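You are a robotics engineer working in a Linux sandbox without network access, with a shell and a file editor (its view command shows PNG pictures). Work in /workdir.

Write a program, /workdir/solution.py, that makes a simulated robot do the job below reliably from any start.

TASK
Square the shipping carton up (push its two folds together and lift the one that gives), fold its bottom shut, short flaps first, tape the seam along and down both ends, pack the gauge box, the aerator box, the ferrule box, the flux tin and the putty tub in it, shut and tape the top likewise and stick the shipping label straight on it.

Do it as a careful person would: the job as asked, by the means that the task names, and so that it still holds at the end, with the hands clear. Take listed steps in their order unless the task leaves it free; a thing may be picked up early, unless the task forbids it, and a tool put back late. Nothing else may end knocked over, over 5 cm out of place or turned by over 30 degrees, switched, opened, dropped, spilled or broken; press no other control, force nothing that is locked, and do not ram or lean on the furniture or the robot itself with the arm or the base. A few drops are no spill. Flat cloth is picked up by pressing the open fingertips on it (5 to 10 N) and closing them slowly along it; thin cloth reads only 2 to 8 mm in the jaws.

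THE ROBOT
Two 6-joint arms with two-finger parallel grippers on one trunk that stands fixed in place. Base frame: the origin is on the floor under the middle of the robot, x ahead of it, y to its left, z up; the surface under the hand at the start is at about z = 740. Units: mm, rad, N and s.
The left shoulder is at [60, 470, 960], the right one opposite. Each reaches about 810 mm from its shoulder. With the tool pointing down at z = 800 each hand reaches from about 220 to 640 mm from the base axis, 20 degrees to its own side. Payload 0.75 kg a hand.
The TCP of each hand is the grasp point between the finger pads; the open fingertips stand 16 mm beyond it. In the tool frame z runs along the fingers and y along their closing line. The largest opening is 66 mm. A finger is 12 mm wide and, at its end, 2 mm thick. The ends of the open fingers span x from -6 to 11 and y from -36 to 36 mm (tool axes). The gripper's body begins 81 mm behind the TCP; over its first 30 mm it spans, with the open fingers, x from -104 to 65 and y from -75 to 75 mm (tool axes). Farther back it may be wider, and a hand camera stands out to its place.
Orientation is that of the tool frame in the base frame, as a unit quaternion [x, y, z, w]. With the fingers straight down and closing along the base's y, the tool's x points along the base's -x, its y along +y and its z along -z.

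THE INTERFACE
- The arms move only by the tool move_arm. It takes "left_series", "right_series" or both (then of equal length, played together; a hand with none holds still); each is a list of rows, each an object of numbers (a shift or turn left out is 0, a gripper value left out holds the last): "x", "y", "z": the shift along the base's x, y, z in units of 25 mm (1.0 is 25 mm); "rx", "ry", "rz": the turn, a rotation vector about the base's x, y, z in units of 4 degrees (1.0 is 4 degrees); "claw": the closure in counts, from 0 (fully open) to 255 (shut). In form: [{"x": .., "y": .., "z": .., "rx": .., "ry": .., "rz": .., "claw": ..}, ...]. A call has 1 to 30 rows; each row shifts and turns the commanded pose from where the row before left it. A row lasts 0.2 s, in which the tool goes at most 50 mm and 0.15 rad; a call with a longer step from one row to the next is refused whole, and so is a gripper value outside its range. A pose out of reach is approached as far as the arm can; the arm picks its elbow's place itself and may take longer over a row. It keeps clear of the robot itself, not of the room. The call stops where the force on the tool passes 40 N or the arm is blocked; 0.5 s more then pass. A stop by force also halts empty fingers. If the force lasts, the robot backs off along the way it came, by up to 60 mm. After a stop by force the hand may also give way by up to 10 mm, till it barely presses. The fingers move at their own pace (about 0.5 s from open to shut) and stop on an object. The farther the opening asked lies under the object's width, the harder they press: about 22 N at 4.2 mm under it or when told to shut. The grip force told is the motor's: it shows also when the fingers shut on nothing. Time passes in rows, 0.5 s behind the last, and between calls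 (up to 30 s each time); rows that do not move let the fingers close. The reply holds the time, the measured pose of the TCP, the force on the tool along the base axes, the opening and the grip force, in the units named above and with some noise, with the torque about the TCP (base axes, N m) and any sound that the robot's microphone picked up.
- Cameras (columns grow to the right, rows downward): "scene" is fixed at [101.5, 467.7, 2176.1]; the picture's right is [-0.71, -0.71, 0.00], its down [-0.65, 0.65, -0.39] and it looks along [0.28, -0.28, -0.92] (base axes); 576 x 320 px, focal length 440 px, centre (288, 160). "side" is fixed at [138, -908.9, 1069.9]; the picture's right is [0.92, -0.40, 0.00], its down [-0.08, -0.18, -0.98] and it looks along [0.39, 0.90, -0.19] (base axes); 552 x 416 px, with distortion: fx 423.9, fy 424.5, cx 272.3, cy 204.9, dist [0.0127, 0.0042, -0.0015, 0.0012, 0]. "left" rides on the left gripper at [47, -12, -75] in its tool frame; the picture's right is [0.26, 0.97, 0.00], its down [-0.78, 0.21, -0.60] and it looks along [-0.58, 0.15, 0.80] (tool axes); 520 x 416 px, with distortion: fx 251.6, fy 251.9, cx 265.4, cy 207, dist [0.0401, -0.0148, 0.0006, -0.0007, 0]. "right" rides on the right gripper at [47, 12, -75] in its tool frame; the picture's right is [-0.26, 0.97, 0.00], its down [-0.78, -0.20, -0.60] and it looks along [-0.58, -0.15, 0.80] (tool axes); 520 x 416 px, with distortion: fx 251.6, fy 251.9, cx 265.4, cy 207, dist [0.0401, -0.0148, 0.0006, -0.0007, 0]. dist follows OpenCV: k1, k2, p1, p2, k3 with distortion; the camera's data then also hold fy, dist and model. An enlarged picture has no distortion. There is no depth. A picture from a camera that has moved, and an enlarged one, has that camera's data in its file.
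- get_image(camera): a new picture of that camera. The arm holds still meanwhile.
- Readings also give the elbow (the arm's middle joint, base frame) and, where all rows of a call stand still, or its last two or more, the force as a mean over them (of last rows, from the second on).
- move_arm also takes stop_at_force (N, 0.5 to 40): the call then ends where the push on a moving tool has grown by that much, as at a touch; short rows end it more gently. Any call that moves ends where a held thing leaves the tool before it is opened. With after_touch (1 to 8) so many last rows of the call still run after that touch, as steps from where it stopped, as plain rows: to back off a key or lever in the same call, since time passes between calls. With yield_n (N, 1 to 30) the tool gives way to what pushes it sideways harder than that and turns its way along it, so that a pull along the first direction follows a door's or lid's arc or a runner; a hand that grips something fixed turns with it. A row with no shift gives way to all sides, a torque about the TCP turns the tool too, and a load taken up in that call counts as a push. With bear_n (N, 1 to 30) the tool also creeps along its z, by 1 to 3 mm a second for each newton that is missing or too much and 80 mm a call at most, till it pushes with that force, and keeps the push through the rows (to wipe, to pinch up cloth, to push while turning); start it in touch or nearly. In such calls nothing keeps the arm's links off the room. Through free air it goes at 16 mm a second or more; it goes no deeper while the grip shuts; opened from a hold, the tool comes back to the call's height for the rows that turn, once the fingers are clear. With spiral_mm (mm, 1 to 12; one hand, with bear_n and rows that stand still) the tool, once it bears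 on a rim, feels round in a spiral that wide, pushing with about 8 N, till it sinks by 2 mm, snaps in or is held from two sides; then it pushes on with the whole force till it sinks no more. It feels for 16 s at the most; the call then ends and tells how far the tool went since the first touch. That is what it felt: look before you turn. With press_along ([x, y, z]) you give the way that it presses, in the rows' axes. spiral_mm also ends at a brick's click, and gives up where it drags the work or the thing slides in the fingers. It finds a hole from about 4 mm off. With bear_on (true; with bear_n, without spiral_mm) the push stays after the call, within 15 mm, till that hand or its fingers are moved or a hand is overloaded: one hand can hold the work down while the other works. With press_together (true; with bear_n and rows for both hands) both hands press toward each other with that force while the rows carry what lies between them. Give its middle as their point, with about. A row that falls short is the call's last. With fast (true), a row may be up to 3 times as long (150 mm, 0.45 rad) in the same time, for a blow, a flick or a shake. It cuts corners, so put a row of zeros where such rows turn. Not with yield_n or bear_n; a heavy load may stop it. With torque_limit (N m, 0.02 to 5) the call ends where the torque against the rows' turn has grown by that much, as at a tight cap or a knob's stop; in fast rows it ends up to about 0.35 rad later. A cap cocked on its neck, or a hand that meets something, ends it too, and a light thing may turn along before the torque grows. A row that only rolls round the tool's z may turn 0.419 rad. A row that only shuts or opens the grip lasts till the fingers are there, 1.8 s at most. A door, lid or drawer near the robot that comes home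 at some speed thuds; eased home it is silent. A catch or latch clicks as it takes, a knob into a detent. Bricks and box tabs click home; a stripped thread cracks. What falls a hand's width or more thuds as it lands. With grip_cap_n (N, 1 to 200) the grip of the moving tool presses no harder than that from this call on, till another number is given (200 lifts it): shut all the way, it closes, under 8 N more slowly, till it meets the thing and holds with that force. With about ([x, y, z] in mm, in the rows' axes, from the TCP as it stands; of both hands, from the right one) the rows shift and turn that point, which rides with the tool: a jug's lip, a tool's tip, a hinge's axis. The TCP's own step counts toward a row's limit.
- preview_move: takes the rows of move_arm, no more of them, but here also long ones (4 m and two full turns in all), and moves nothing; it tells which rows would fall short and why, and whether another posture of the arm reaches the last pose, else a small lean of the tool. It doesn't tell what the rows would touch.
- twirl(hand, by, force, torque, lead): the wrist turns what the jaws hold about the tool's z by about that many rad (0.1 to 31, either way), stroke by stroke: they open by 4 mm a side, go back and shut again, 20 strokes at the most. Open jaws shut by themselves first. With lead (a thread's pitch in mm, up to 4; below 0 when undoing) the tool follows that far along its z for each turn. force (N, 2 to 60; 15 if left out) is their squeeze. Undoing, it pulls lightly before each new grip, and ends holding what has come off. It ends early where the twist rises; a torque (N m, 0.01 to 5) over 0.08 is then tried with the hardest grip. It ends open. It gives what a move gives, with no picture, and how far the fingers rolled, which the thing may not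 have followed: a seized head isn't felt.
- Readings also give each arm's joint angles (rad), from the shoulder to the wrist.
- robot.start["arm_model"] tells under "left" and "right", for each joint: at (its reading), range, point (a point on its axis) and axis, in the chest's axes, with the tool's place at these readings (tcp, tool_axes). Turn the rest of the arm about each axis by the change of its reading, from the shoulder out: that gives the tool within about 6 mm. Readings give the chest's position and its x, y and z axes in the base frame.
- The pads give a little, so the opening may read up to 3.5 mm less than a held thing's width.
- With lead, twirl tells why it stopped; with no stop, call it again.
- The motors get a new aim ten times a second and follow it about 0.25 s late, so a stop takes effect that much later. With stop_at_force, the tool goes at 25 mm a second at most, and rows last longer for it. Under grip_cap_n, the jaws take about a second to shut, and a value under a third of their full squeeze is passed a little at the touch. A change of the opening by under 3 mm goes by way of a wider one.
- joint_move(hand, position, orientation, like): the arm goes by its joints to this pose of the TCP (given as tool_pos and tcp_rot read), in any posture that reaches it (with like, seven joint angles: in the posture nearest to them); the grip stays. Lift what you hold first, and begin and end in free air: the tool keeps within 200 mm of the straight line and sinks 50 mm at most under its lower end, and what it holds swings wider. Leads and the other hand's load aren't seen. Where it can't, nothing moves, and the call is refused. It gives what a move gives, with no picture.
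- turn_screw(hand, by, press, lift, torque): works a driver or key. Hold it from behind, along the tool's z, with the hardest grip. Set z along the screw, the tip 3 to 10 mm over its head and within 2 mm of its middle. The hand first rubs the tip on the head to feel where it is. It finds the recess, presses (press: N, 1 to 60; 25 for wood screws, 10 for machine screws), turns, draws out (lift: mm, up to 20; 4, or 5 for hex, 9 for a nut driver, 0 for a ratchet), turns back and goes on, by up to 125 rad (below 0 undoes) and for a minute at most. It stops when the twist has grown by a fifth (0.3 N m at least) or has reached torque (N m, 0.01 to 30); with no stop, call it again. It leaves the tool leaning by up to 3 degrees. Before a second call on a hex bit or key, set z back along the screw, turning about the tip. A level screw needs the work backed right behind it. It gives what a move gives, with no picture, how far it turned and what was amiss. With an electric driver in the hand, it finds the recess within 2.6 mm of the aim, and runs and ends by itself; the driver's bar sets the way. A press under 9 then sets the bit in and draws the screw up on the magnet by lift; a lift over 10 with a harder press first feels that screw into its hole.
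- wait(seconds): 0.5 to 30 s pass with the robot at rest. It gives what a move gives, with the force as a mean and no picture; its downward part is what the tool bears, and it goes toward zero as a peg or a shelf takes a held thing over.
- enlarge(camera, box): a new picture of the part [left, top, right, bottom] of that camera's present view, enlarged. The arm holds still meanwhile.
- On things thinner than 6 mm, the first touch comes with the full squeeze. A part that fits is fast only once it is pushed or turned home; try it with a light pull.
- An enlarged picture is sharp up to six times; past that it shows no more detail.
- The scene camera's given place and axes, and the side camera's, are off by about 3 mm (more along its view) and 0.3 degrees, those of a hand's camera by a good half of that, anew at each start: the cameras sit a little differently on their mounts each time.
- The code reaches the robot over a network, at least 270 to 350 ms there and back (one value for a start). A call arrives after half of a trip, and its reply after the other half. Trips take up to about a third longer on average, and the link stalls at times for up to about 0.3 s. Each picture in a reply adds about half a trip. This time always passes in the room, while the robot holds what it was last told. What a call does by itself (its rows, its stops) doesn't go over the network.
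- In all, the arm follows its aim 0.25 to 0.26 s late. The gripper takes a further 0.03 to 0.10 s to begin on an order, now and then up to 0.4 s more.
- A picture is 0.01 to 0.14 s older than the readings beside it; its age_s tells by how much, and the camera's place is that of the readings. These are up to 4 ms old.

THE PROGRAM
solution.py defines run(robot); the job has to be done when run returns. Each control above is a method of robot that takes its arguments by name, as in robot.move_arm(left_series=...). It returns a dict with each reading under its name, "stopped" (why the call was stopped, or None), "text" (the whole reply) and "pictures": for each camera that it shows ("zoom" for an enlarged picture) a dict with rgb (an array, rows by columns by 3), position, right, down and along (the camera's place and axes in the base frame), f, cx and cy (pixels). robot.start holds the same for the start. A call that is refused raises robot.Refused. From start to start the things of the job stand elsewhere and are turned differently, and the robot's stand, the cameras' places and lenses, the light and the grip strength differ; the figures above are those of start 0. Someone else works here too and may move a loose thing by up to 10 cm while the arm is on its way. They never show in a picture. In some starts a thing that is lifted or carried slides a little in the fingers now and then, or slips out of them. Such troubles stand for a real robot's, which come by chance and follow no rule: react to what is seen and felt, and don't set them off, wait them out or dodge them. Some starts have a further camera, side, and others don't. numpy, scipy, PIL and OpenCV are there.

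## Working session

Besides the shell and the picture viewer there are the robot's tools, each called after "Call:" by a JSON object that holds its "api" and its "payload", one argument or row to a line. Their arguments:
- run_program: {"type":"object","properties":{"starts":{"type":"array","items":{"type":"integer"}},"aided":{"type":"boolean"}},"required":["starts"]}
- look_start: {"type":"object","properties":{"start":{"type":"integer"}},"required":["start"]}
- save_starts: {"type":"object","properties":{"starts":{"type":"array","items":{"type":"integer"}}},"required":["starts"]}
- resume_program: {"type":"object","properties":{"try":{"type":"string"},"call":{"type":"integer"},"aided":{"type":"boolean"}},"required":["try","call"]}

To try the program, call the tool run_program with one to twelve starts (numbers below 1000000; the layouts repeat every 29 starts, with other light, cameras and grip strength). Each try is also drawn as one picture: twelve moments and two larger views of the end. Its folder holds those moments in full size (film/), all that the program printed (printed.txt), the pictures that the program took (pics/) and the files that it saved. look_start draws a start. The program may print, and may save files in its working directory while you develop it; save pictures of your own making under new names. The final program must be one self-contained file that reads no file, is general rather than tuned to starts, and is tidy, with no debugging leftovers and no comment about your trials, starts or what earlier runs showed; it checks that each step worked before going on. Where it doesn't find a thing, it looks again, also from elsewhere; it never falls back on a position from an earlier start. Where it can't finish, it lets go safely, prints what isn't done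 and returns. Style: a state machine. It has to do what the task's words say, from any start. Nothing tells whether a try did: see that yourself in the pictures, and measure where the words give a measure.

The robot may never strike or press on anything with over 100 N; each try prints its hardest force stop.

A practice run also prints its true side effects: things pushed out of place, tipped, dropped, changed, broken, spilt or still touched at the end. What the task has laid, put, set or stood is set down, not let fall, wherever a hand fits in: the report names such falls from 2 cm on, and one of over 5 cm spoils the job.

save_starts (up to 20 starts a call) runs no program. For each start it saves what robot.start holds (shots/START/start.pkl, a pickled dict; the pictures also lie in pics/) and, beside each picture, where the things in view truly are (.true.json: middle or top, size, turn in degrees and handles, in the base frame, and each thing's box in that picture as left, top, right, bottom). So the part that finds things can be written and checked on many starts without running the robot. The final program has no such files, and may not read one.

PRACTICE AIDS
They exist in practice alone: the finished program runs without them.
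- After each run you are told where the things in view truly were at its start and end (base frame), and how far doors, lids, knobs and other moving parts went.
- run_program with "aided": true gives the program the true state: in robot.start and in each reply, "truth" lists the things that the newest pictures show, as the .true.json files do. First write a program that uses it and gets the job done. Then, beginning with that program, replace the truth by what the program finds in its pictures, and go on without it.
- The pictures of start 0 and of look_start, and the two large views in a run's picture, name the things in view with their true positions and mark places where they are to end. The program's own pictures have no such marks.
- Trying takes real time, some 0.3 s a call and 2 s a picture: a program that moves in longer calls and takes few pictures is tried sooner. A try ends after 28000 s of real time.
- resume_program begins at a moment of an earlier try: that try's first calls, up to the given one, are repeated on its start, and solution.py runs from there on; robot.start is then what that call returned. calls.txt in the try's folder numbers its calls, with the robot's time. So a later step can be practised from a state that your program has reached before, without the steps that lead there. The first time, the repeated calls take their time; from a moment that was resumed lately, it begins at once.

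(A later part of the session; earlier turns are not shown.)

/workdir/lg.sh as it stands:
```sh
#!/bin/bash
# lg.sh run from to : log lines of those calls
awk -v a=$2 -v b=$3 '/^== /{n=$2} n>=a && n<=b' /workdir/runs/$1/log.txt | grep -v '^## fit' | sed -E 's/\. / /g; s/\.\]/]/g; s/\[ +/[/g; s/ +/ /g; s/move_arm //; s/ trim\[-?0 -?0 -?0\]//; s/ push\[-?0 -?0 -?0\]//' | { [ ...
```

Call:
{"api": "resume_program", "payload": {
  "try": "063_start76",
  "call": 129,
  "aided": true
}}

```text
start 76: the program ran to its end; ended at 447 s after 109 calls; force stops 0; side effects: sold carton is still touched; picture: runs/066_start76/film.png
truly, at the start (base frame, mm): shipping carton middle [465.0, 8.0, 742.0], turned -96.0 degrees; gauge box middle [347.0, 232.0, 758.0], turned -14.0 degrees; shipping carton inside top [420.0, 13.0, 828.0], turned -96.0 degrees; aerator box middle [398.0, 384.0, 755.0], turned -115.0 degrees; ferrule box middle [450.0, 286.0, 754.0], turned 101.0 degrees; flux tin middle [625.0, 279.0, 752.0], turned -6.0 degrees; putty tub middle [608.0, 358.0, 759.0], turned -124.0 degrees; shipping label middle [695.0, -375.0, 815.0], turned -90.0 degrees; shipping carton back bottom flap middle [353.0, -151.0, 752.0], turned to 0.0 degrees (shut 90.0, open 0.0); shipping carton front bottom flap middle [371.0, 18.0, 742.0], turned to 0.0 degrees (shut 90.0, open 0.0); shipping carton left bottom flap middle [379.0, 53.0, 749.0], turned to 0.0 degrees (shut 90.0, open 0.0); shipping carton right bottom flap middle [353.0, -186.0, 745.0], turned to -0.0 degrees (shut 90.0, open 0.0); shipping carton back wall middle [446.0, -161.0, 752.0], turned to 178.0 degrees (shut 90.0, open 0.0); shipping carton left wall middle [468.0, 43.0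, 749.0], turned to 2.0 degrees (shut 90.0, open 0.0); shipping carton right wall middle [442.0, -196.0, 745.0], turned to 2.0 degrees (shut 90.0, open 0.0); shipping carton back top flap middle [539.0, -171.0, 752.0], turned to 0.0 degrees (shut 90.0, open 0.0)
truly, at the end (base frame, mm): gauge box middle [342.0, 297.0, 758.0], turned -90.0 degrees; shipping carton inside top [442.0, 1.0, 830.0], turned -91.0 degrees; aerator box middle [398.0, 384.0, 755.0], turned -115.0 degrees; ferrule box middle [450.0, 286.0, 754.0], turned 101.0 degrees; flux tin middle [479.0, 378.0, 752.0], turned 84.0 degrees; putty tub middle [608.0, 358.0, 759.0], turned -124.0 degrees; shipping label middle [695.0, -375.0, 815.0], turned -90.0 degrees; shipping carton left wall middle [487.0, 36.0, 751.0], turned to 2.0 degrees (shut 90.0, open 0.0); shipping carton right wall middle [481.0, -204.0, 743.0], turned to 2.0 degrees (shut 90.0, open 0.0); shipping carton left bottom flap middle [397.0, 38.0, 751.0], turned to 0.1 degrees (shut 90.0, open 0.0); shipping carton left top flap middle [577.0, 34.0, 751.0], turned to -0.0 degrees (shut 90.0, open 0.0); shipping carton right bottom flap middle [391.0, -201.0, 743.0], turned to 0.0 degrees (shut 90.0, open 0.0); shipping carton back wall middle [482.0, -169.0, 751.0], turned to 178.0 degrees (shut 90.0, open 0.0); shipping carton right top flap middle [571.0, -206.0, 744.0], turned to 0.2 degrees (shut 90.0, open 0.0); shipping carton front bottom flap middle [393.0, 4.0, 744.0], turned to 0.1 degrees (shut 90.0, open 0.0); shipping carton front top flap middle [580.0, -1.0, 744.0], turned to 0.3 degrees (shut 90.0, open 0.0)
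truly, parts that move: shipping carton back bottom flap turns from 90 (shut) to 0 (open) degrees: 0 at the start, 0 to 0.1 on the way, 0.1 at the end; shipping carton front bottom flap turns from 90 (shut) to 0 (open) degrees: 0 at the start, 0 to 0.1 on the way, 0.1 at the end; shipping carton left bottom flap turns from 90 (shut) to 0 (open) degrees: 0 at the start, 0 to 0.1 on the way, 0.1 at the end; shipping carton right bottom flap turns from 90 (shut) to 0 (open) degrees: -0 at the start, -0 to -0 on the way, 0 at the end; shipping carton back wall turns from 90 (shut) to 0 (open) degrees: 178 at the start, 169 to 178 on the way, 178 at the end; shipping carton left wall turns from 90 (shut) to 0 (open) degrees: 2 at the start, 2 to 11 on the way, 2 at the end; shipping carton right wall turns from 90 (shut) to 0 (open) degrees: 2 at the start, 2 to 11 on the way, 2 at the end; shipping carton back top flap turns from 90 (shut) to 0 (open) degrees: 0 at the start, 0 to 0.1 on the way, 0.1 at the end
```

```bash
cd /workdir; grep -A14 '^## OUT' runs/066*/log.txt | cut -c1-300; grep -c '!!' runs/066*/log.txt; ./lg.sh 066_start76 138 166 | cut -c1-150 | grep -v enlarge
```

```text
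## OUT 
dip48 f6 out3; 9:2.0 (-283,770); 12:2.0 (-282,770); 15:2.0 (-279,772); 19:2.0 (-274,774); 
dip43 f6 out3; 9:2.0 (-284,772); 12:2.0 (-280,774); 15:11.0 (-275,775); 
dip54 f6 out3; 9:2.0 (-285,770); 12:9.0 (-280,772); 
dip60 f6 out3; 9:2.0 (-284,769); 12:2.0 (-281,770); 15:9.2 (-276,771); 
dip48 f6 out6; 9:2.0 (-283,771); 12:9.9 (-278,772); 
dip48 f8 out3; 9:2.0 (-261,774); 
dip39 f6 out3; 9:2.0 (-284,773); 12:2.0 (-284,773); 15:2.0 (-283,773); 19:2.0 (-282,774); 
dip48 f4 out3; 9:2.0 (-261,774)
0

138 7 l t288.4 | l p[480 128 738] miss[2 -4 4] r1 trim[2 2 -1] F[-12 14 21] push[-0 -5 -14] w0.0
139 5 r t290.2 | r p[475 -317 743] miss[2 4 -2] r0 F[-5 -3 19] push[0 0 -5] w64.6
140 1 r t291.3 | r p[475 -317 744] miss[3 4 -2] r1 trim[0 0 2] F[-5 -2 5] push[0 0 2] w65.4
141 8 r t293.8 | r p[477 -286 744] miss[1 -7 -2] r0 trim[0 0 2] F[-7 -6 3] push[0 5 -0] w66.1
142 4 r t295.5 | r p[478 -286 744] miss[0 -0 -2] r0 trim[0 0 2] F[-11 -10 7] push[0 5 -0] w66.1
143 2 r t296.7 | r p[478 -286 744] miss[-0 0 -2] r0 trim[0 0 2] F[-5 -8 7] push[0 4 -0] w66.1
144 9 r t299.4 | r p[481 -290 748] miss[-3 3 -4] r1 trim[0 0 2] F[2 -1 8] push[0 0 -2] w66.1
145 5 r t301.3 | r p[480 -289 748] miss[-2 5 -4] r1 trim[0 0 2] F[-3 -10 7] push[0 6 -0] w66.0
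146 5 r t303.1 | r p[478 -286 752] miss[-0 2 -0] r1 trim[0 0 2] F[6 -6 -7] push[0 6 -0] w66.1
147 5 r t305.0 | r p[478 -285 769] miss[-0 1 -0] r1 trim[0 0 2] F[5 -6 -6] push[0 6 -0] w66.1
148 3 r t306.4 | r p[477 -283 770] miss[1 -1 -1] r1 trim[0 0 2] F[3 -9 -4] push[0 9 -0] w66.1
150 3 r t308.5 | r p[477 -282 770] miss[1 -2 -1] r1 trim[0 0 2] F[5 -11 -6] push[0 12 -0] w66.1
152 3 r t310.4 | r p[477 -279 772] miss[1 -5 -3] r2 trim[0 0 2] F[3 -12 -5] push[0 15 -0] w66.1
154 4 r t312.6 | r p[477 -274 774] miss[1 -10 -5] r3 trim[0 0 2] F[6 -15 -4] push[0 19 -0] w66.1
156 7 r t315.4 | r p[476 -282 749] miss[2 -3 -1] r0 trim[0 0 2] F[-5 -1 3] push[0 1 -0] w66.1
157 5 r t317.3 | r p[481 -294 745] miss[-3 0 -3] r0 trim[0 0 2] F[-6 -2 1] w66.1
158 4 r t318.9 | r p[479 -283 744] miss[-1 -2 -2] r1 trim[0 0 2] F[-7 -6 6] push[0 4 -0] w66.1
159 10 r t321.8 | r p[480 -292 748] miss[-2 5 -4] r1 trim[0 0 2] F[-5 -2 10] push[0 0 -2] w66.0
160 5 r t323.7 | r p[480 -287 748] miss[-2 3 -4] r1 trim[0 0 2] F[-1 -10 7] push[0 6 -0] w66.1
161 5 r t325.6 | r p[479 -287 752] miss[-1 3 -0] r1 trim[0 0 2] F[6 -8 -6] push[0 6 -0] w66.1
162 5 r t327.5 | r p[479 -285 770] miss[-1 1 -1] r1 trim[0 0 2] F[6 -6 -6] push[0 6 -0] w66.1
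163 3 r t329.1 | r p[477 -284 772] miss[1 -0 -3] r1 trim[0 0 2] F[5 -9 -5] push[0 9 -0] w66.1
165 3 r t331.1 | r p[477 -280 774] miss[1 -4 -4] r1 trim[0 0 2] F[7 -10 -4] push[0 12 -0] w66.1
```

```bash
cd /workdir && ls fin exp && cat fin/h_square.py
```

```text
exp:
box2.py
e1.py
e10.py
e11.py
e12.py
e13.py
e14.py
e15.py
e16.py
e17.py
e18.py
e19.py
e2.py
e20.py
e21.py
e22.py
e23.py
e24.py
e25.py
e3.py
e4.py
e5.py
e6.py
e7.py
e8.py
e9.py
f1.py
flip.py
full.py
gun.py
o1.py
o2.py
pack.py
sq.py
sq2.py
top.py
tr.py

fin:
a_base.py
b_kin.py
c_rig.py
d_things.py
dev.py
e_sight.py
f_eye.py
g_items.py
h_square.py
i_fold.py
j_turn.py
k_tape.py
l_label.py
y_job.py


# ---------------------------------------------------------------- squaring the carton up

STANDING_PLACE = Frame(vec(380, -30, TABLE), -90)
FOLDING_PLACE = Frame(vec(405, -95, TABLE), -28)


def pinch(h, centre, axes, skew, bend, along, slant, roll, back=0, gap=None):
    """The fingers on a short bottom flap, which they bend outward; axes: along the carton, to its top, across it."""
    a, t, w = axes.T
    b, out = a * cos(skew) + w * sin(skew), (w * cos(skew) - a * sin(skew)) * SIGN[h]
    hinge = centre - SIGN[h] * LONG / 2 * a + BOARD / 2 * out + along * b - SHORT_WALL / 2 * t
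    R = aim((t * cos(bend[1]) - out * sin(bend[1])) * cos(slant) - b * sin(slant), x=-b * roll)
    return Pose(hinge + 62 * (out * sin(bend[0]) - t * cos(bend[0])) - back * R[:, 2], R, ZERO, gap)


class Squaring:
    """Opens the flat carton between the hands, bends its corners till it stays square and stands it bottom up."""

    AJAR, OVERBEND = 20, 135   # the angle that it rests at once opened, and the one that it is then bent to
    SLANT = 48                 # of fingers on the table whose corners are level with the crease of the flat carton's fold

    def __init__(self, rig, eye):
        self.rig, self.eye, self.carton = rig, eye, eye.things['carton']
        self.force = 11

    def stop(self, at, dip, j=0, out=0, up=0, push=ZERO):
        """The shut left hand against the fold that stays down."""
        return touch(at.at(-LONG / 2 - 2 - out, j, 2 + up), aim(at.u * cos(dip) - Z * sin(dip), x=at.v), (2.5, 0, 16), push, 0)

    def fork(self, at, dip, j=0, out=0, up=0, push=ZERO, opened=0):
        """The upper corners of the open right fingertips at the fold that gives; at a flat one, the tips stand on the table."""
        corner = at.at(LONG / 2 + SHORT * cos(opened) + out, j, up + max(12 * cos(dip), BOARD + SHORT * sin(opened)))
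        return touch(corner, aim(-at.u * cos(dip) - Z * sin(dip), x=at.u), (-6, 0, 16), push, OPEN)

    def lifting(self, at, opened, force=1.0, **more):
        """The fork on the fold's arc: slanted at first, then steep, so that it pushes toward the other fold."""
        diagonal = unit(at.u * (LONG + SHORT * cos(opened)) + Z * SHORT * sin(opened))
        return self.fork(at, np.interp(opened, (10, 50), (self.SLANT, 72)), opened=opened,
                         push=-force * np.interp(opened, (14, 50), (self.force, 6)) * diagonal, **more)

    def cradle(self, at, opened, roll, force=1.0, back=0):
        """The right fingertips on both sides of the raised fold. Near square they press down, so that the table holds the carton."""
        dip = np.interp(opened, (90, 140), (45, 62))
        gap = np.interp(opened, (30, 45, 60, 75, 86, 100, 135), (20, 25, 33, 42, 50, 57, 60))
        way, across = at.u * cos(dip) + Z * sin(dip), Z * cos(dip) - at.u * sin(dip)
        upper = at.at(LONG / 2 + SHORT * cos(opened) - 25, 0, 2 * BOARD + SHORT * sin(opened))
        along, down = (np.interp(opened, (25, 60, 84, 100, 135), k) for k in ((11, 8, 6, 3, 0), (2, 4, 20, 16, 10)))
        return touch(upper - gap / 2 * across + back * way, aim(-way, x=roll * at.v), (2.5, 0, 16),
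                     -force * (along * at.u + down * Z), OPEN if back else gap)

    def clamps(self, h, at, goal):
        """Ways for a hand to get at its fold and to go with it."""
        hand = self.stop if h == LEFT else functools.partial(self.fork, opened=max(self.carton.x[3] - 2, 2))
        for dip, j in itertools.product((75, 62, 50, 86), (0, -45, 45, -90)):
            yield [hand(at, dip, j, 6, 90), hand(at, dip, j, 9, 12), hand(at, dip, j, 9),
                   *(hand(k, dip, j, push=4.5 * SIGN[h] * k.u - 0.5 * Z) for k in (at, Frame(at.toward(goal, 0.3).origin, at.yaw), goal)),
                   hand(goal, dip, j, 10, 3), hand(goal, dip, j, 10, 90)]

    def lane(self):
        """The room that the left hand needs beside the flat carton."""
        return self.carton.frame().box((-LONG / 2 - 20, 0, 20), (70, 70, 60))

    def arc(self, first, last):
        return np.linspace(first, last, 2 + int(abs(last - first) / 11))

    def stops(self, at):
        return [self.stop(at, 50, out=out, up=up) for out, up in ((45, 200), (10, 90), (10, 15))]

    def lifts(self, at):
        return ([self.fork(at, 74, out=10, up=up) for up in (90, 20, 0)] + [self.lifting(at, 2, 0.4)]
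                + [self.lifting(at, a) for a in self.arc(14, 76)])

    def cradles(self, at, opened, roll):
        ready = self.cradle(at, opened, roll, 0, 45)
        return [shifted(ready, 50 * Z), ready] + [self.cradle(at, a, roll) for a in self.arc(opened, self.OVERBEND)]

    def suits(self, at, spare=2):
        """Whether there is room at a place to open the carton, and the hands can do all that it takes."""
        mark = lambda h, plan: self.rig.rate(h, plan, ('carton', 'table'))[0]
        rim = at.origin + np.array([[i, j, 8] for i in range(-125, 301, 25) for j in (-137, -68, 0, 68, 137)]) @ rot(Z, at.yaw).T
        return (min(distance(rim, box).min() for box in self.rig.obstacles(('carton', 'table', 'trunk'))) > spare
                and mark(LEFT, [*self.stops(at), self.stop(at, 50, out=10)]) > spare / 200 - 0.03
                and mark(RIGHT, self.lifts(at)) > spare / 200 - 0.03
                and max(mark(RIGHT, self.cradles(at, self.AJAR, roll)) for roll in (1, -1)) > spare / 200 - 0.03)

    def site(self):
        """The nearest to the best place for opening the carton and standing it up that has room for it."""
        now = self.carton.frame()
        cost = lambda at: abs(at.origin[0] - 480) + 0.3 * abs(at.origin[1] + 40) + 3 * abs(at.yaw + 90) - 25 * (at is now)
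        sites = [Frame(vec(x, y, TABLE), yaw) for x in range(495, 400, -15) for y in range(-70, 111, 30)
                 for yaw in (-90, -97, -83, -104, -76)]
        for at in sorted([now] + sites, key=cost):
            if self.suits(at, 4 if at is now else 10) and self.tipping(at, 92)[0] > 0:
                return at
        if self.suits(now):
            return now
        raise Trouble('there is no room to open the carton')

    def land(self, poses):
        """Stands fingertips on the table, and takes the height that they meet it at for that of the poses."""
        self.rig.move({h: pose._replace(push=-5 * Z) for h, pose in poses.items()}, step=7, still=1)
        for h in poses:
            self.rig.nudge(h, -np.clip(self.rig.arm[h].miss()[2], -8, 8) * Z)
        self.rig.move({h: pose._replace(push=1.5 * Z) for h, pose in poses.items()})

    def slide(self, goal):
        """Takes the flat carton to a place between the two hands."""
        rig, at = self.rig, self.carton.frame()
        plans = {}
        for h in SIDES:
            ways = list(self.clamps(h, at, goal))
            plans[h] = ways[rig.enter(h, *ways, but=('carton', 'table'), bias=0.004)]
        part = lambda i, k: {h: plan[i:k] for h, plan in plans.items()}
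        self.eye.confirm()
        rig.move(part(1, 2), step=20)
        rig.settle(*SIDES)
        self.land({h: plan[2] for h, plan in plans.items()})
        rig.move(part(3, 4), step=6, still=1)
        rig.move(part(4, 6), step=12, turn=3, still=1)
        self.carton.x[:3] = *goal.origin[:2], goal.yaw
        self.eye.enter_up('carton')
        rig.move(part(6, 8), step=15)

    def brace(self, at, ready):
        """Brings the right hand to a pose and stands the left just outside its fold; tells where that will stop the carton."""
        rig = self.rig
        rig.enter(LEFT, [*self.stops(at)[1:], self.stops(at)[0]])
        self.eye.confirm()
        rig.move({LEFT: self.stops(at)[-1], RIGHT: ready}, step=20)
        rig.settle(*SIDES)
        for firm in (1, 0.7, 0.5):
            if rig.go(LEFT, *(self.stop(at, 50, out=9, push=firm * push) for push in (-8 * Z, 5 * at.u - 14 * Z)),
                      step=7, still=1, must=firm == 0.5):
                return Frame(at.at(-11, 0), at.yaw)

    def shove(self, home):
        """Pushes the flat carton up against the left hand; tells where it then lies."""
        for _ in range(3):
            self.rig.go(RIGHT, self.fork(home, 74, push=-5 * home.u - 0.5 * Z), step=5, still=2)
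            beyond = self.rig.arm[RIGHT].miss() @ home.u
            home = Frame(home.at(-max(beyond, -3), 0), home.yaw)
            if beyond < 4:
                break
        return home

    def expect(self, at, opened):
        self.carton.become(lying_carton, (*at.origin[:2], at.yaw, opened), (20, 20, 5, 12), others=(85, 55, 25, 2))
        self.eye.enter_up('carton')

    def open(self):
        """Pushes the folds together and lifts the one that gives."""
        rig, at = self.rig, self.carton.frame()
        plan = self.lifts(at)
        rig.enter(RIGHT, plan)
        home = self.brace(at, plan[1])
        self.land({RIGHT: plan[2]})
        home = self.shove(home)
        rig.go(RIGHT, self.lifting(home, 2, 0.4), self.lifting(home, 10, 0.55), self.lifting(home, 12), step=4, turn=4, still=2)
        self.force = min(self.force + 2, 17)
        if rig.arm[RIGHT].miss() @ at.u > 16:
            raise Trouble('the fingers have slipped over the fold')
        rig.go(RIGHT, *self.lifts(home)[4:], step=10, must=False)
        rig.wait(10)
        self.expect(home, self.AJAR)
        rig.move({RIGHT: [self.lifting(home, a, 0) for a in self.arc(65, 22)], LEFT: self.stop(at, 50, out=9, push=-4 * Z)}, step=12)
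        rig.move({RIGHT: [self.lifting(home, 22, 0, out=30, up=up) for up in (10, 90)], LEFT: self.stops(at)[:0:-1]}, step=25)

    def bend(self):
        """Pushes the opened carton far past square, since its creases give a third of that back."""
        rig, at, opened = self.rig, self.carton.frame(), self.AJAR if self.carton.x[3] < 28 else self.carton.x[3]
        roll = (1, -1)[rig.enter(RIGHT, *(self.cradles(at, opened, roll) for roll in (1, -1)), but=('carton',))]
        ready, home, braced = self.cradle(at, opened, roll, 0, 45), at, opened < 76
        cradle = lambda a, *more: self.cradle(home, a, roll, *more)

        def let_back(first, last):
            rig.nudge(RIGHT, max(0, -8 - rig.arm[RIGHT].miss()[2]) * Z)
            rig.go(RIGHT, *(cradle(a, 0) for a in self.arc(first, last)), cradle(last - 5, 0, 45),
                   shifted(cradle(last - 5, 0, 45), 40 * Z), step=15)

        if braced:
            home = self.brace(at, ready)
        else:
            self.eye.confirm()
            rig.go(RIGHT, ready, step=20)
            rig.settle(RIGHT)
        rig.go(RIGHT, self.cradle(at, opened, roll, 0, -2), step=8, still=1)
        rig.grip({RIGHT: cradle(opened).gap})
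        self.expect(home, 87)
        rig.go(RIGHT, *map(cradle, self.arc(opened, max(opened, 86))), step=8, still=1)
        if rig.arm[RIGHT].miss() @ at.u < -22:
            let_back(70, 28)
            raise Trouble('the carton does not open')
        away = [self.stop(at, 50, out=24, up=20), self.stop(at, 50, out=42, up=60), self.stops(at)[0]]
        rig.move({RIGHT: [cradle(95), cradle(100)], **({LEFT: away} if braced else {})}, step=14, must=False)
        if rig.arm[RIGHT].miss()[2] > 14:
            raise Trouble('the carton has slipped from under the fingers')
        rig.go(RIGHT, *map(cradle, self.arc(108, self.OVERBEND)), step=10, still=1)
        rig.wait(12)
        let_back(self.OVERBEND - 8, 85)

    def turned(self, h, start, k, hold, lift=15, **more):
        """A hand's pose when the carton is at k on its way from lying to standing."""
        at, opened = start
        skew = opened + (90 - opened) * k
        axes = rot(Z, wrap(STANDING_PLACE.yaw - at.yaw) * k) @ rot(at.u, -90 * k) @ rot(Z, at.yaw)
        height = lift + (FLAP + LONG_WALL / 2) * sin(90 * k) + (BOARD + SHORT / 2 * sin(skew)) * cos(90 * k)
        centre = at.at(SHORT / 2 * cos(opened), 0) * (1 - k) + STANDING_PLACE.origin * k + height * Z
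        return pinch(h, centre, axes, skew, more.pop('bend', [15 + 5 * k * SIGN[h]] * 2), 25, *hold, **more)

    def tipping(self, at, opened):
        """The mark of the best way to stand the carton up, where it lies or after shifting it, and each hand's poses for that."""
        def plan(h, via, hold):
            first = lambda back: self.turned(h, (at, opened), 0, hold, lift=0, bend=(0, 12), back=back, gap=56)
            return ([first(70), first(45), first(0), self.turned(h, (at, opened), 0, hold, lift=0, bend=(6, 12), gap=0),
                     self.turned(h, (at, opened), 0, hold)]
                    + [self.turned(h, (via, opened), k, hold) for k in (0, 0.15, 0.3, 0.5, 0.7, 0.85, 1)]
                    + [self.turned(h, (via, opened), 1, hold, lift=-2)])

        best = -9, None
        for via in (at, Frame(at.origin, -90), Frame(vec(455, -40, TABLE), -90)):
            found = {}
            for h in SIDES:
                plans = [plan(h, via, hold) for hold in itertools.product((5, 15, 10, 0, 20, 25, 30, 40), (1, -1))]
                found[h] = max(((self.rig.rate(h, poses, ('carton',))[0], poses) for poses in plans), key=lambda entry: entry[0])
            best = max(best, (min(found[h][0] for h in SIDES), {h: found[h][1] for h in SIDES}), key=lambda entry: entry[0])
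            if best[0] > 0.08:
                break
        return best

    def stand(self):
        """Takes the lying carton by its short bottom flaps, tips it up and sets it down."""
        rig, plans = self.rig, self.tipping(self.carton.frame(), self.carton.x[3])[1]
        part = lambda i, k: {h: plans[h][i:k] for h in SIDES}
        for h in SIDES:
            rig.enter(h, plans[h], but=('carton',))
        self.eye.confirm()
        rig.move(part(1, 2), step=20)
        rig.settle(*SIDES)
        rig.move(part(2, 3), step=10, still=1)
        rig.move(part(3, 4), step=3, still=3)
        if not all(rig.holds(h, BOARD) for h in SIDES):
            raise Trouble('the fingers missed a flap')
        for h in SIDES:
            rig.arm[h].weight = 0.7
        rig.see_through(part(4, -1), step=15, turn=5)
        self.carton.become(standing_carton(RIM_ON_FLAPS), (*STANDING_PLACE.origin[:2], STANDING_PLACE.yaw, 88, -5, -5, 0, 0),
                           (20, 20, 6, 8, 6, 6, 3, 3))
        self.release(part(-1, None))

    def release(self, poses):
        rig = self.rig
        for h in SIDES:
            rig.arm[h].weight = 0.0
        rig.move(poses, step=5, still=1)
        rig.grip(dict.fromkeys(SIDES, 45))
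        self.eye.enter_up('carton')
        rig.move({h: shifted(rig.arm[h].goal, -55 * rig.arm[h].goal.R[:, 2])._replace(gap=None) for h in SIDES},
                 step=15, must=False)

    def place(self):
        """Takes the standing carton by its short flaps to the place for folding, and squares it on the way."""
        rig, (at, skew), holds = self.rig, (self.carton.frame(), self.carton.x[3]), {}

        def pose(h, k, hold, lift=0, bend=1.0, skewed=None, **more):
            frame, lean_out = at.toward(FOLDING_PLACE, k), hold[0] * (0.7 + 0.3 * k)
            return pinch(h, frame.at(0, 0, FLAP + LONG_WALL / 2 + lift), np.column_stack([frame.u, -Z, frame.v]),
                         skew + (90 - skew) * k if skewed is None else skewed, (lean_out * bend, lean_out), 0, *hold[1:], **more)

        def plan(h, hold):
            return [pose(h, 0, hold, bend=0.3, back=back, gap=OPEN) for back in (75, 45, 0)] + [pose(h, k, hold, 12) for k in (0, 0.5, 1)]

        for h in SIDES:
            options = list(itertools.product((15, 5, 22), (-10, -20, 0), (1, -1)))
            holds[h] = options[rig.enter(h, *(plan(h, hold) for hold in options), but=('carton',), bias=0.002)]
        part = lambda i, k: {h: plan(h, holds[h])[i:k] for h in SIDES}
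        self.eye.confirm()
        rig.move(part(1, 2), step=20)
        rig.settle(*SIDES)
        rig.move(part(2, 3), step=10)
        rig.grip(dict.fromkeys(SIDES, 0))
        if not all(rig.holds(h, BOARD) for h in SIDES):
            raise Trouble('the fingers missed a flap')
        for h in SIDES:
            rig.arm[h].weight = 0.3
        rig.see_through(part(3, 6), step=12, turn=4)
        rig.settle(*SIDES, rounds=1)
        self.carton.x[:4] = *FOLDING_PLACE.origin[:2], FOLDING_PLACE.yaw, 88
        self.release({h: pose(h, 1, holds[h], -2) for h in SIDES})
```

```bash
cd /workdir && cat fin/y_job.py && cat exp/o2.py && cat exp/full.py && cat mk2.sh
```

```text
# ---------------------------------------------------------------- the job

class Job:
    """Each state looks at how things stand, does its part and names the next state."""

    STEPS = ('squaring the carton up', 'folding its bottom', 'taping its bottom', 'packing the five items',
             'folding its top', 'taping its top', 'sticking the label on')
    VISITS = {'clear': 10, 'slide': 9, 'square': 10, 'pack': 20, 'fold': 9, 'carry': 8, 'take_gun': 10, 'tape': 8, 'stow_gun': 10, 'inspect': 8}

    def __init__(self, robot):
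        self.rig = rig = Rig(robot)
        self.eye = eye = Eye(rig)
        self.carton = eye.things['carton']
        self.packing, self.squaring, self.folding = Packing(rig, eye), Squaring(rig, eye), Folding(rig, eye)
        self.carrying, self.taping, self.labelling = Carrying(rig, eye), Taping(rig, eye), Labelling(rig, eye)
        self.rim, self.calibrated = RIM_ON_FLAPS, set()
        self.done, self.strokes = set(), 0

    def locate(self, over=0.0):
        """The middle of the standing carton's rim, seen with the free hands out of the way."""
        self.eye.rest(*(h for h in SIDES if not self.rig.arm[h].held))
        self.eye.find('carton')
        return self.carton.frame(self.rim + over)

    def tick(self, bottom, top=None):
        self.done.add(self.STEPS[bottom if top is None or self.rim == RIM_ON_FLAPS else top])

    def survey(self):
        rig, eye = self.rig, self.eye
        rig.room['unseen'] = [upright((600, 0, TABLE), 0, (700, 1300, 200))]
        eye.rest(*SIDES)
        del rig.room['unseen']
        for names, middle, reach in ((('carton', 'signboard', 'gun', 'label'), (500, 0), 700), (ITEMS, (480, 200), 330)):
            picture = eye.look(SCENE, np.array([[*middle, TABLE]]), reach)
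            for name in names:
                eye.spot(name, picture, 330)
        for name, thing in eye.things.items():
            if thing.found:
                eye.glance(name, SCENE, 30)
        return 'calibrate'

    def calibrate(self):
        for h in SIDES:
            if h not in self.calibrated:
                self.eye.calibrate(h)
                self.calibrated.add(h)
        for name, thing in self.eye.things.items():
            if not thing.found:
                self.eye.find(name)
        return 'clear'

    def clear(self):
        self.eye.find('carton')
        self.packing.clear(self.squaring.lane())
        return 'slide'

    def slide(self):
        self.eye.rest(*SIDES)
        at, site = self.eye.find('carton'), self.squaring.site()
        if site.apart(at) < 5:
            return 'square'
        self.squaring.slide(site)
        return 'slide'

    def square(self):
        at = self.eye.find('carton')
        if self.carton.x[3] < 50 and not self.squaring.suits(at, -4):
            return 'clear'
        if self.carton.x[3] < 15:
            self.squaring.open()
        elif self.carton.x[3] < 80:
            self.squaring.bend()
        else:
            return 'stand'
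        return 'square'

    def stand(self):
        if self.carton.shape is lying_carton:
            self.eye.find('carton')
            self.squaring.stand()
        return 'place'

    def place(self):
        try:
            at = self.locate()
        except Trouble:
            self.squaring.expect(STANDING_PLACE, 88)
            return 'square'
        if at.apart(FOLDING_PLACE) < 25:
            self.tick(0)
            return 'fold'
        self.squaring.place()
        return 'place'

    def fold(self):
        top = self.locate()
        if top.apart(FOLDING_PLACE) > 45:
            return 'place' if self.rim == RIM_ON_FLAPS and not self.folding.begun else 'carry'
        if not self.folding.covered and (self.folding.begun or self.carton.x[6:].max() > 3):
            self.folding.splay(top, 30 + 1.5 * min(max(*self.carton.x[6:], 0), 25))
            top = self.locate()
        if self.folding.covered:
            self.folding.both_longs(top)
        elif self.rim == RIM_ON_FLAPS:
            self.folding.bottom(top, self.locate)
        else:
            self.folding.top(top)
        self.tick(1, 4)
        self.strokes = 0
        return 'take_gun'

    def take_gun(self):
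        if not self.taping.has_gun():
            self.eye.rest(*SIDES)
            self.taping.take()
        return 'tape'

    def tape(self):
        if not self.taping.has_gun():
            return 'take_gun'
        top = self.locate(BOARD / 2)
        self.taping.measure()
        self.taping.hold(top)
        self.strokes += 1
        self.taping.stroke(top)
        return 'stow_gun'

    def stow_gun(self):
        if not self.taping.has_gun():
            self.taping.take()
        self.taping.put_back()
        return 'inspect'

    def inspect(self):
        self.folding.expect(0, 90, 90, 90, 90)
        share, ends = self.taping.inspect(self.locate(BOARD / 2))
        if share > 0.85 and min(ends, default=40) >= 30:
            self.tick(2, 5)
        elif self.strokes < 3:
            return 'take_gun'
        return 'turn' if self.rim == RIM_ON_FLAPS else 'take_label'

    def turn(self):
        if self.rim == RIM_ON_FLAPS:
            self.locate()
            self.carrying.turn_over()
            self.rim = RIM_ON_BOTTOM
        return 'splay'

    def splay(self):
        top = self.locate()
        if top.apart(PACKING_PLACE) > 45:
            self.carrying.carry(PACKING_PLACE, self.rim - 40)
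        elif self.carton.x[6:].max() > -40:
            self.folding.splay(top, 98)
        else:
            return 'pack'
        return 'splay'

    def pack(self):
        if len(self.packing.packed) == len(ITEMS):
            self.tick(3)
            return 'carry'
        self.packing.pack(self.packing.next_item())
        return 'pack'

    def carry(self):
        if self.locate().apart(FOLDING_PLACE) < 30:
            return 'fold'
        self.carrying.carry(FOLDING_PLACE, self.rim - 40)
        return 'carry'

    def take_label(self):
        if not self.rig.arm[RIGHT].held:
            self.labelling.take(self.locate(BOARD / 2))
        return 'lay_label'

    def lay_label(self):
        if self.rig.arm[RIGHT].held:
            self.labelling.lay(self.locate(BOARD / 2))
        return 'rub_label'

    def rub_label(self):
        self.labelling.rub(self.carton.frame(self.rim + BOARD / 2))
        askew = self.labelling.askew(self.locate(BOARD / 2))
        if askew is not None and abs(askew) < 8:
            self.tick(6)
        return None

    def attempt(self, action):
        """What an action gives; or, where it runs into trouble, that trouble."""
        try:
            return action()
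        except (Trouble, self.rig.robot.Refused) as trouble:
            return Trouble(trouble)

    def recover(self):
        """Writes off what has left the fingers and draws the hands back."""
        self.taping.has_gun()
        for h in SIDES:
            self.packing.has(h)
        self.rig.back_off()

    def withdraw(self):
        """Sets down whatever the hands still hold and takes them clear."""
        self.attempt(self.packing.empty_hands)
        if self.taping.has_gun():
            self.attempt(self.taping.put_back)
        elif self.rig.arm[RIGHT].held and RIGHT not in self.packing.holding:
            self.attempt(self.labelling.put_back)
        self.attempt(lambda: self.eye.rest(*SIDES))

    def run(self, state='survey'):
        visits = Counter()
        while state and visits[state] < self.VISITS.get(state, 6):
            visits[state] += 1
            outcome = self.attempt(getattr(self, state))
            if isinstance(outcome, Trouble):
                print(f'{state}: {outcome}')
                self.attempt(self.recover)
            else:
                state = outcome
        self.withdraw()
        for step in self.STEPS:
            if step not in self.done:
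                print('Not done:', step)
register()
OUT=[]
def th(rig, tag):
    rig.call('enlarge', camera='scene', box=[100,60,476,260]); a = rig.arm[RIGHT]; t = TRUTH['shipping carton left wall']['now']
    p=a.pose(); p=p.p+p.R@a.point
    OUT.append(f"{tag}:{t:.1f} ({p[1]:.0f},{p[2]:.0f})"); return t
def trials(job):
    s, rig = job.squaring, job.rig; at = job.eye.find('carton')
    plan = s.lifts(at); rig.enter(RIGHT, plan); home = s.brace(at, plan[1])
    s.land({RIGHT: plan[2]}); home = s.shove(home)
    for dip, f0, out in VARIANTS:
        F=lambda f, up, dip=dip: s.fork(home, dip, up=up, push=-f*home.u)
        rig.go(RIGHT, s.fork(home, 74, push=-4*home.u - .5*Z), step=5, still=1)
        OUT.append(f'\ndip{dip} f{f0} out{out}')
        rig.go(RIGHT, s.fork(home, 74, out=out+1), s.fork(home, dip, out=out, push=-2*Z), step=6, turn=5, still=1)
        rig.go(RIGHT, F(f0, 0), step=4, still=1, must=False)
        rig.go(RIGHT, F(f0, 8), step=1.6, must=False)
        rig.go(RIGHT, F(f0, 25), step=4, must=False)
        for f in (9, 12, 15, 19):
            if not rig.go(RIGHT, F(f, 25), step=5, still=2, must=False) or th(rig, f) > 5 or rig.arm[RIGHT].miss() @ at.u > 16: break
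        if rig.arm[RIGHT].miss() @ at.u > 16: rig.go(RIGHT, F(0, 38), s.fork(home, 74, out=12, up=28), step=10)
        else: rig.go(RIGHT, F(2, 25), F(1, 4), step=8)
        rig.go(RIGHT, s.fork(home, 74, out=8, up=3), s.fork(home, 74, out=8), step=6)
VARIANTS=[(48,6,3),(43,6,3),(54,6,3),(60,6,3),(48,6,6),(48,8,3),(39,6,3),(48,4,3)]
def run(robot):
    job, state = resume(robot); HAS_SIDE[0] = 'side' in job.eye.lens
    try: trials(job)
    finally: note('OUT', '; '.join(OUT))
register()
watch('survey','calibrate','clear','slide','square','stand','place','fold','take_gun','tape','stow_gun','inspect','turn','splay','pack','carry','take_label','lay_label','rub_label')
def run(robot):
    job, state = resume(robot)
    job.run(state)
#!/bin/bash
cd /workdir; cat fin/[a-y]_*.py fin/dev.py "$@" > solution.py; python3 -m py_compile solution.py
```

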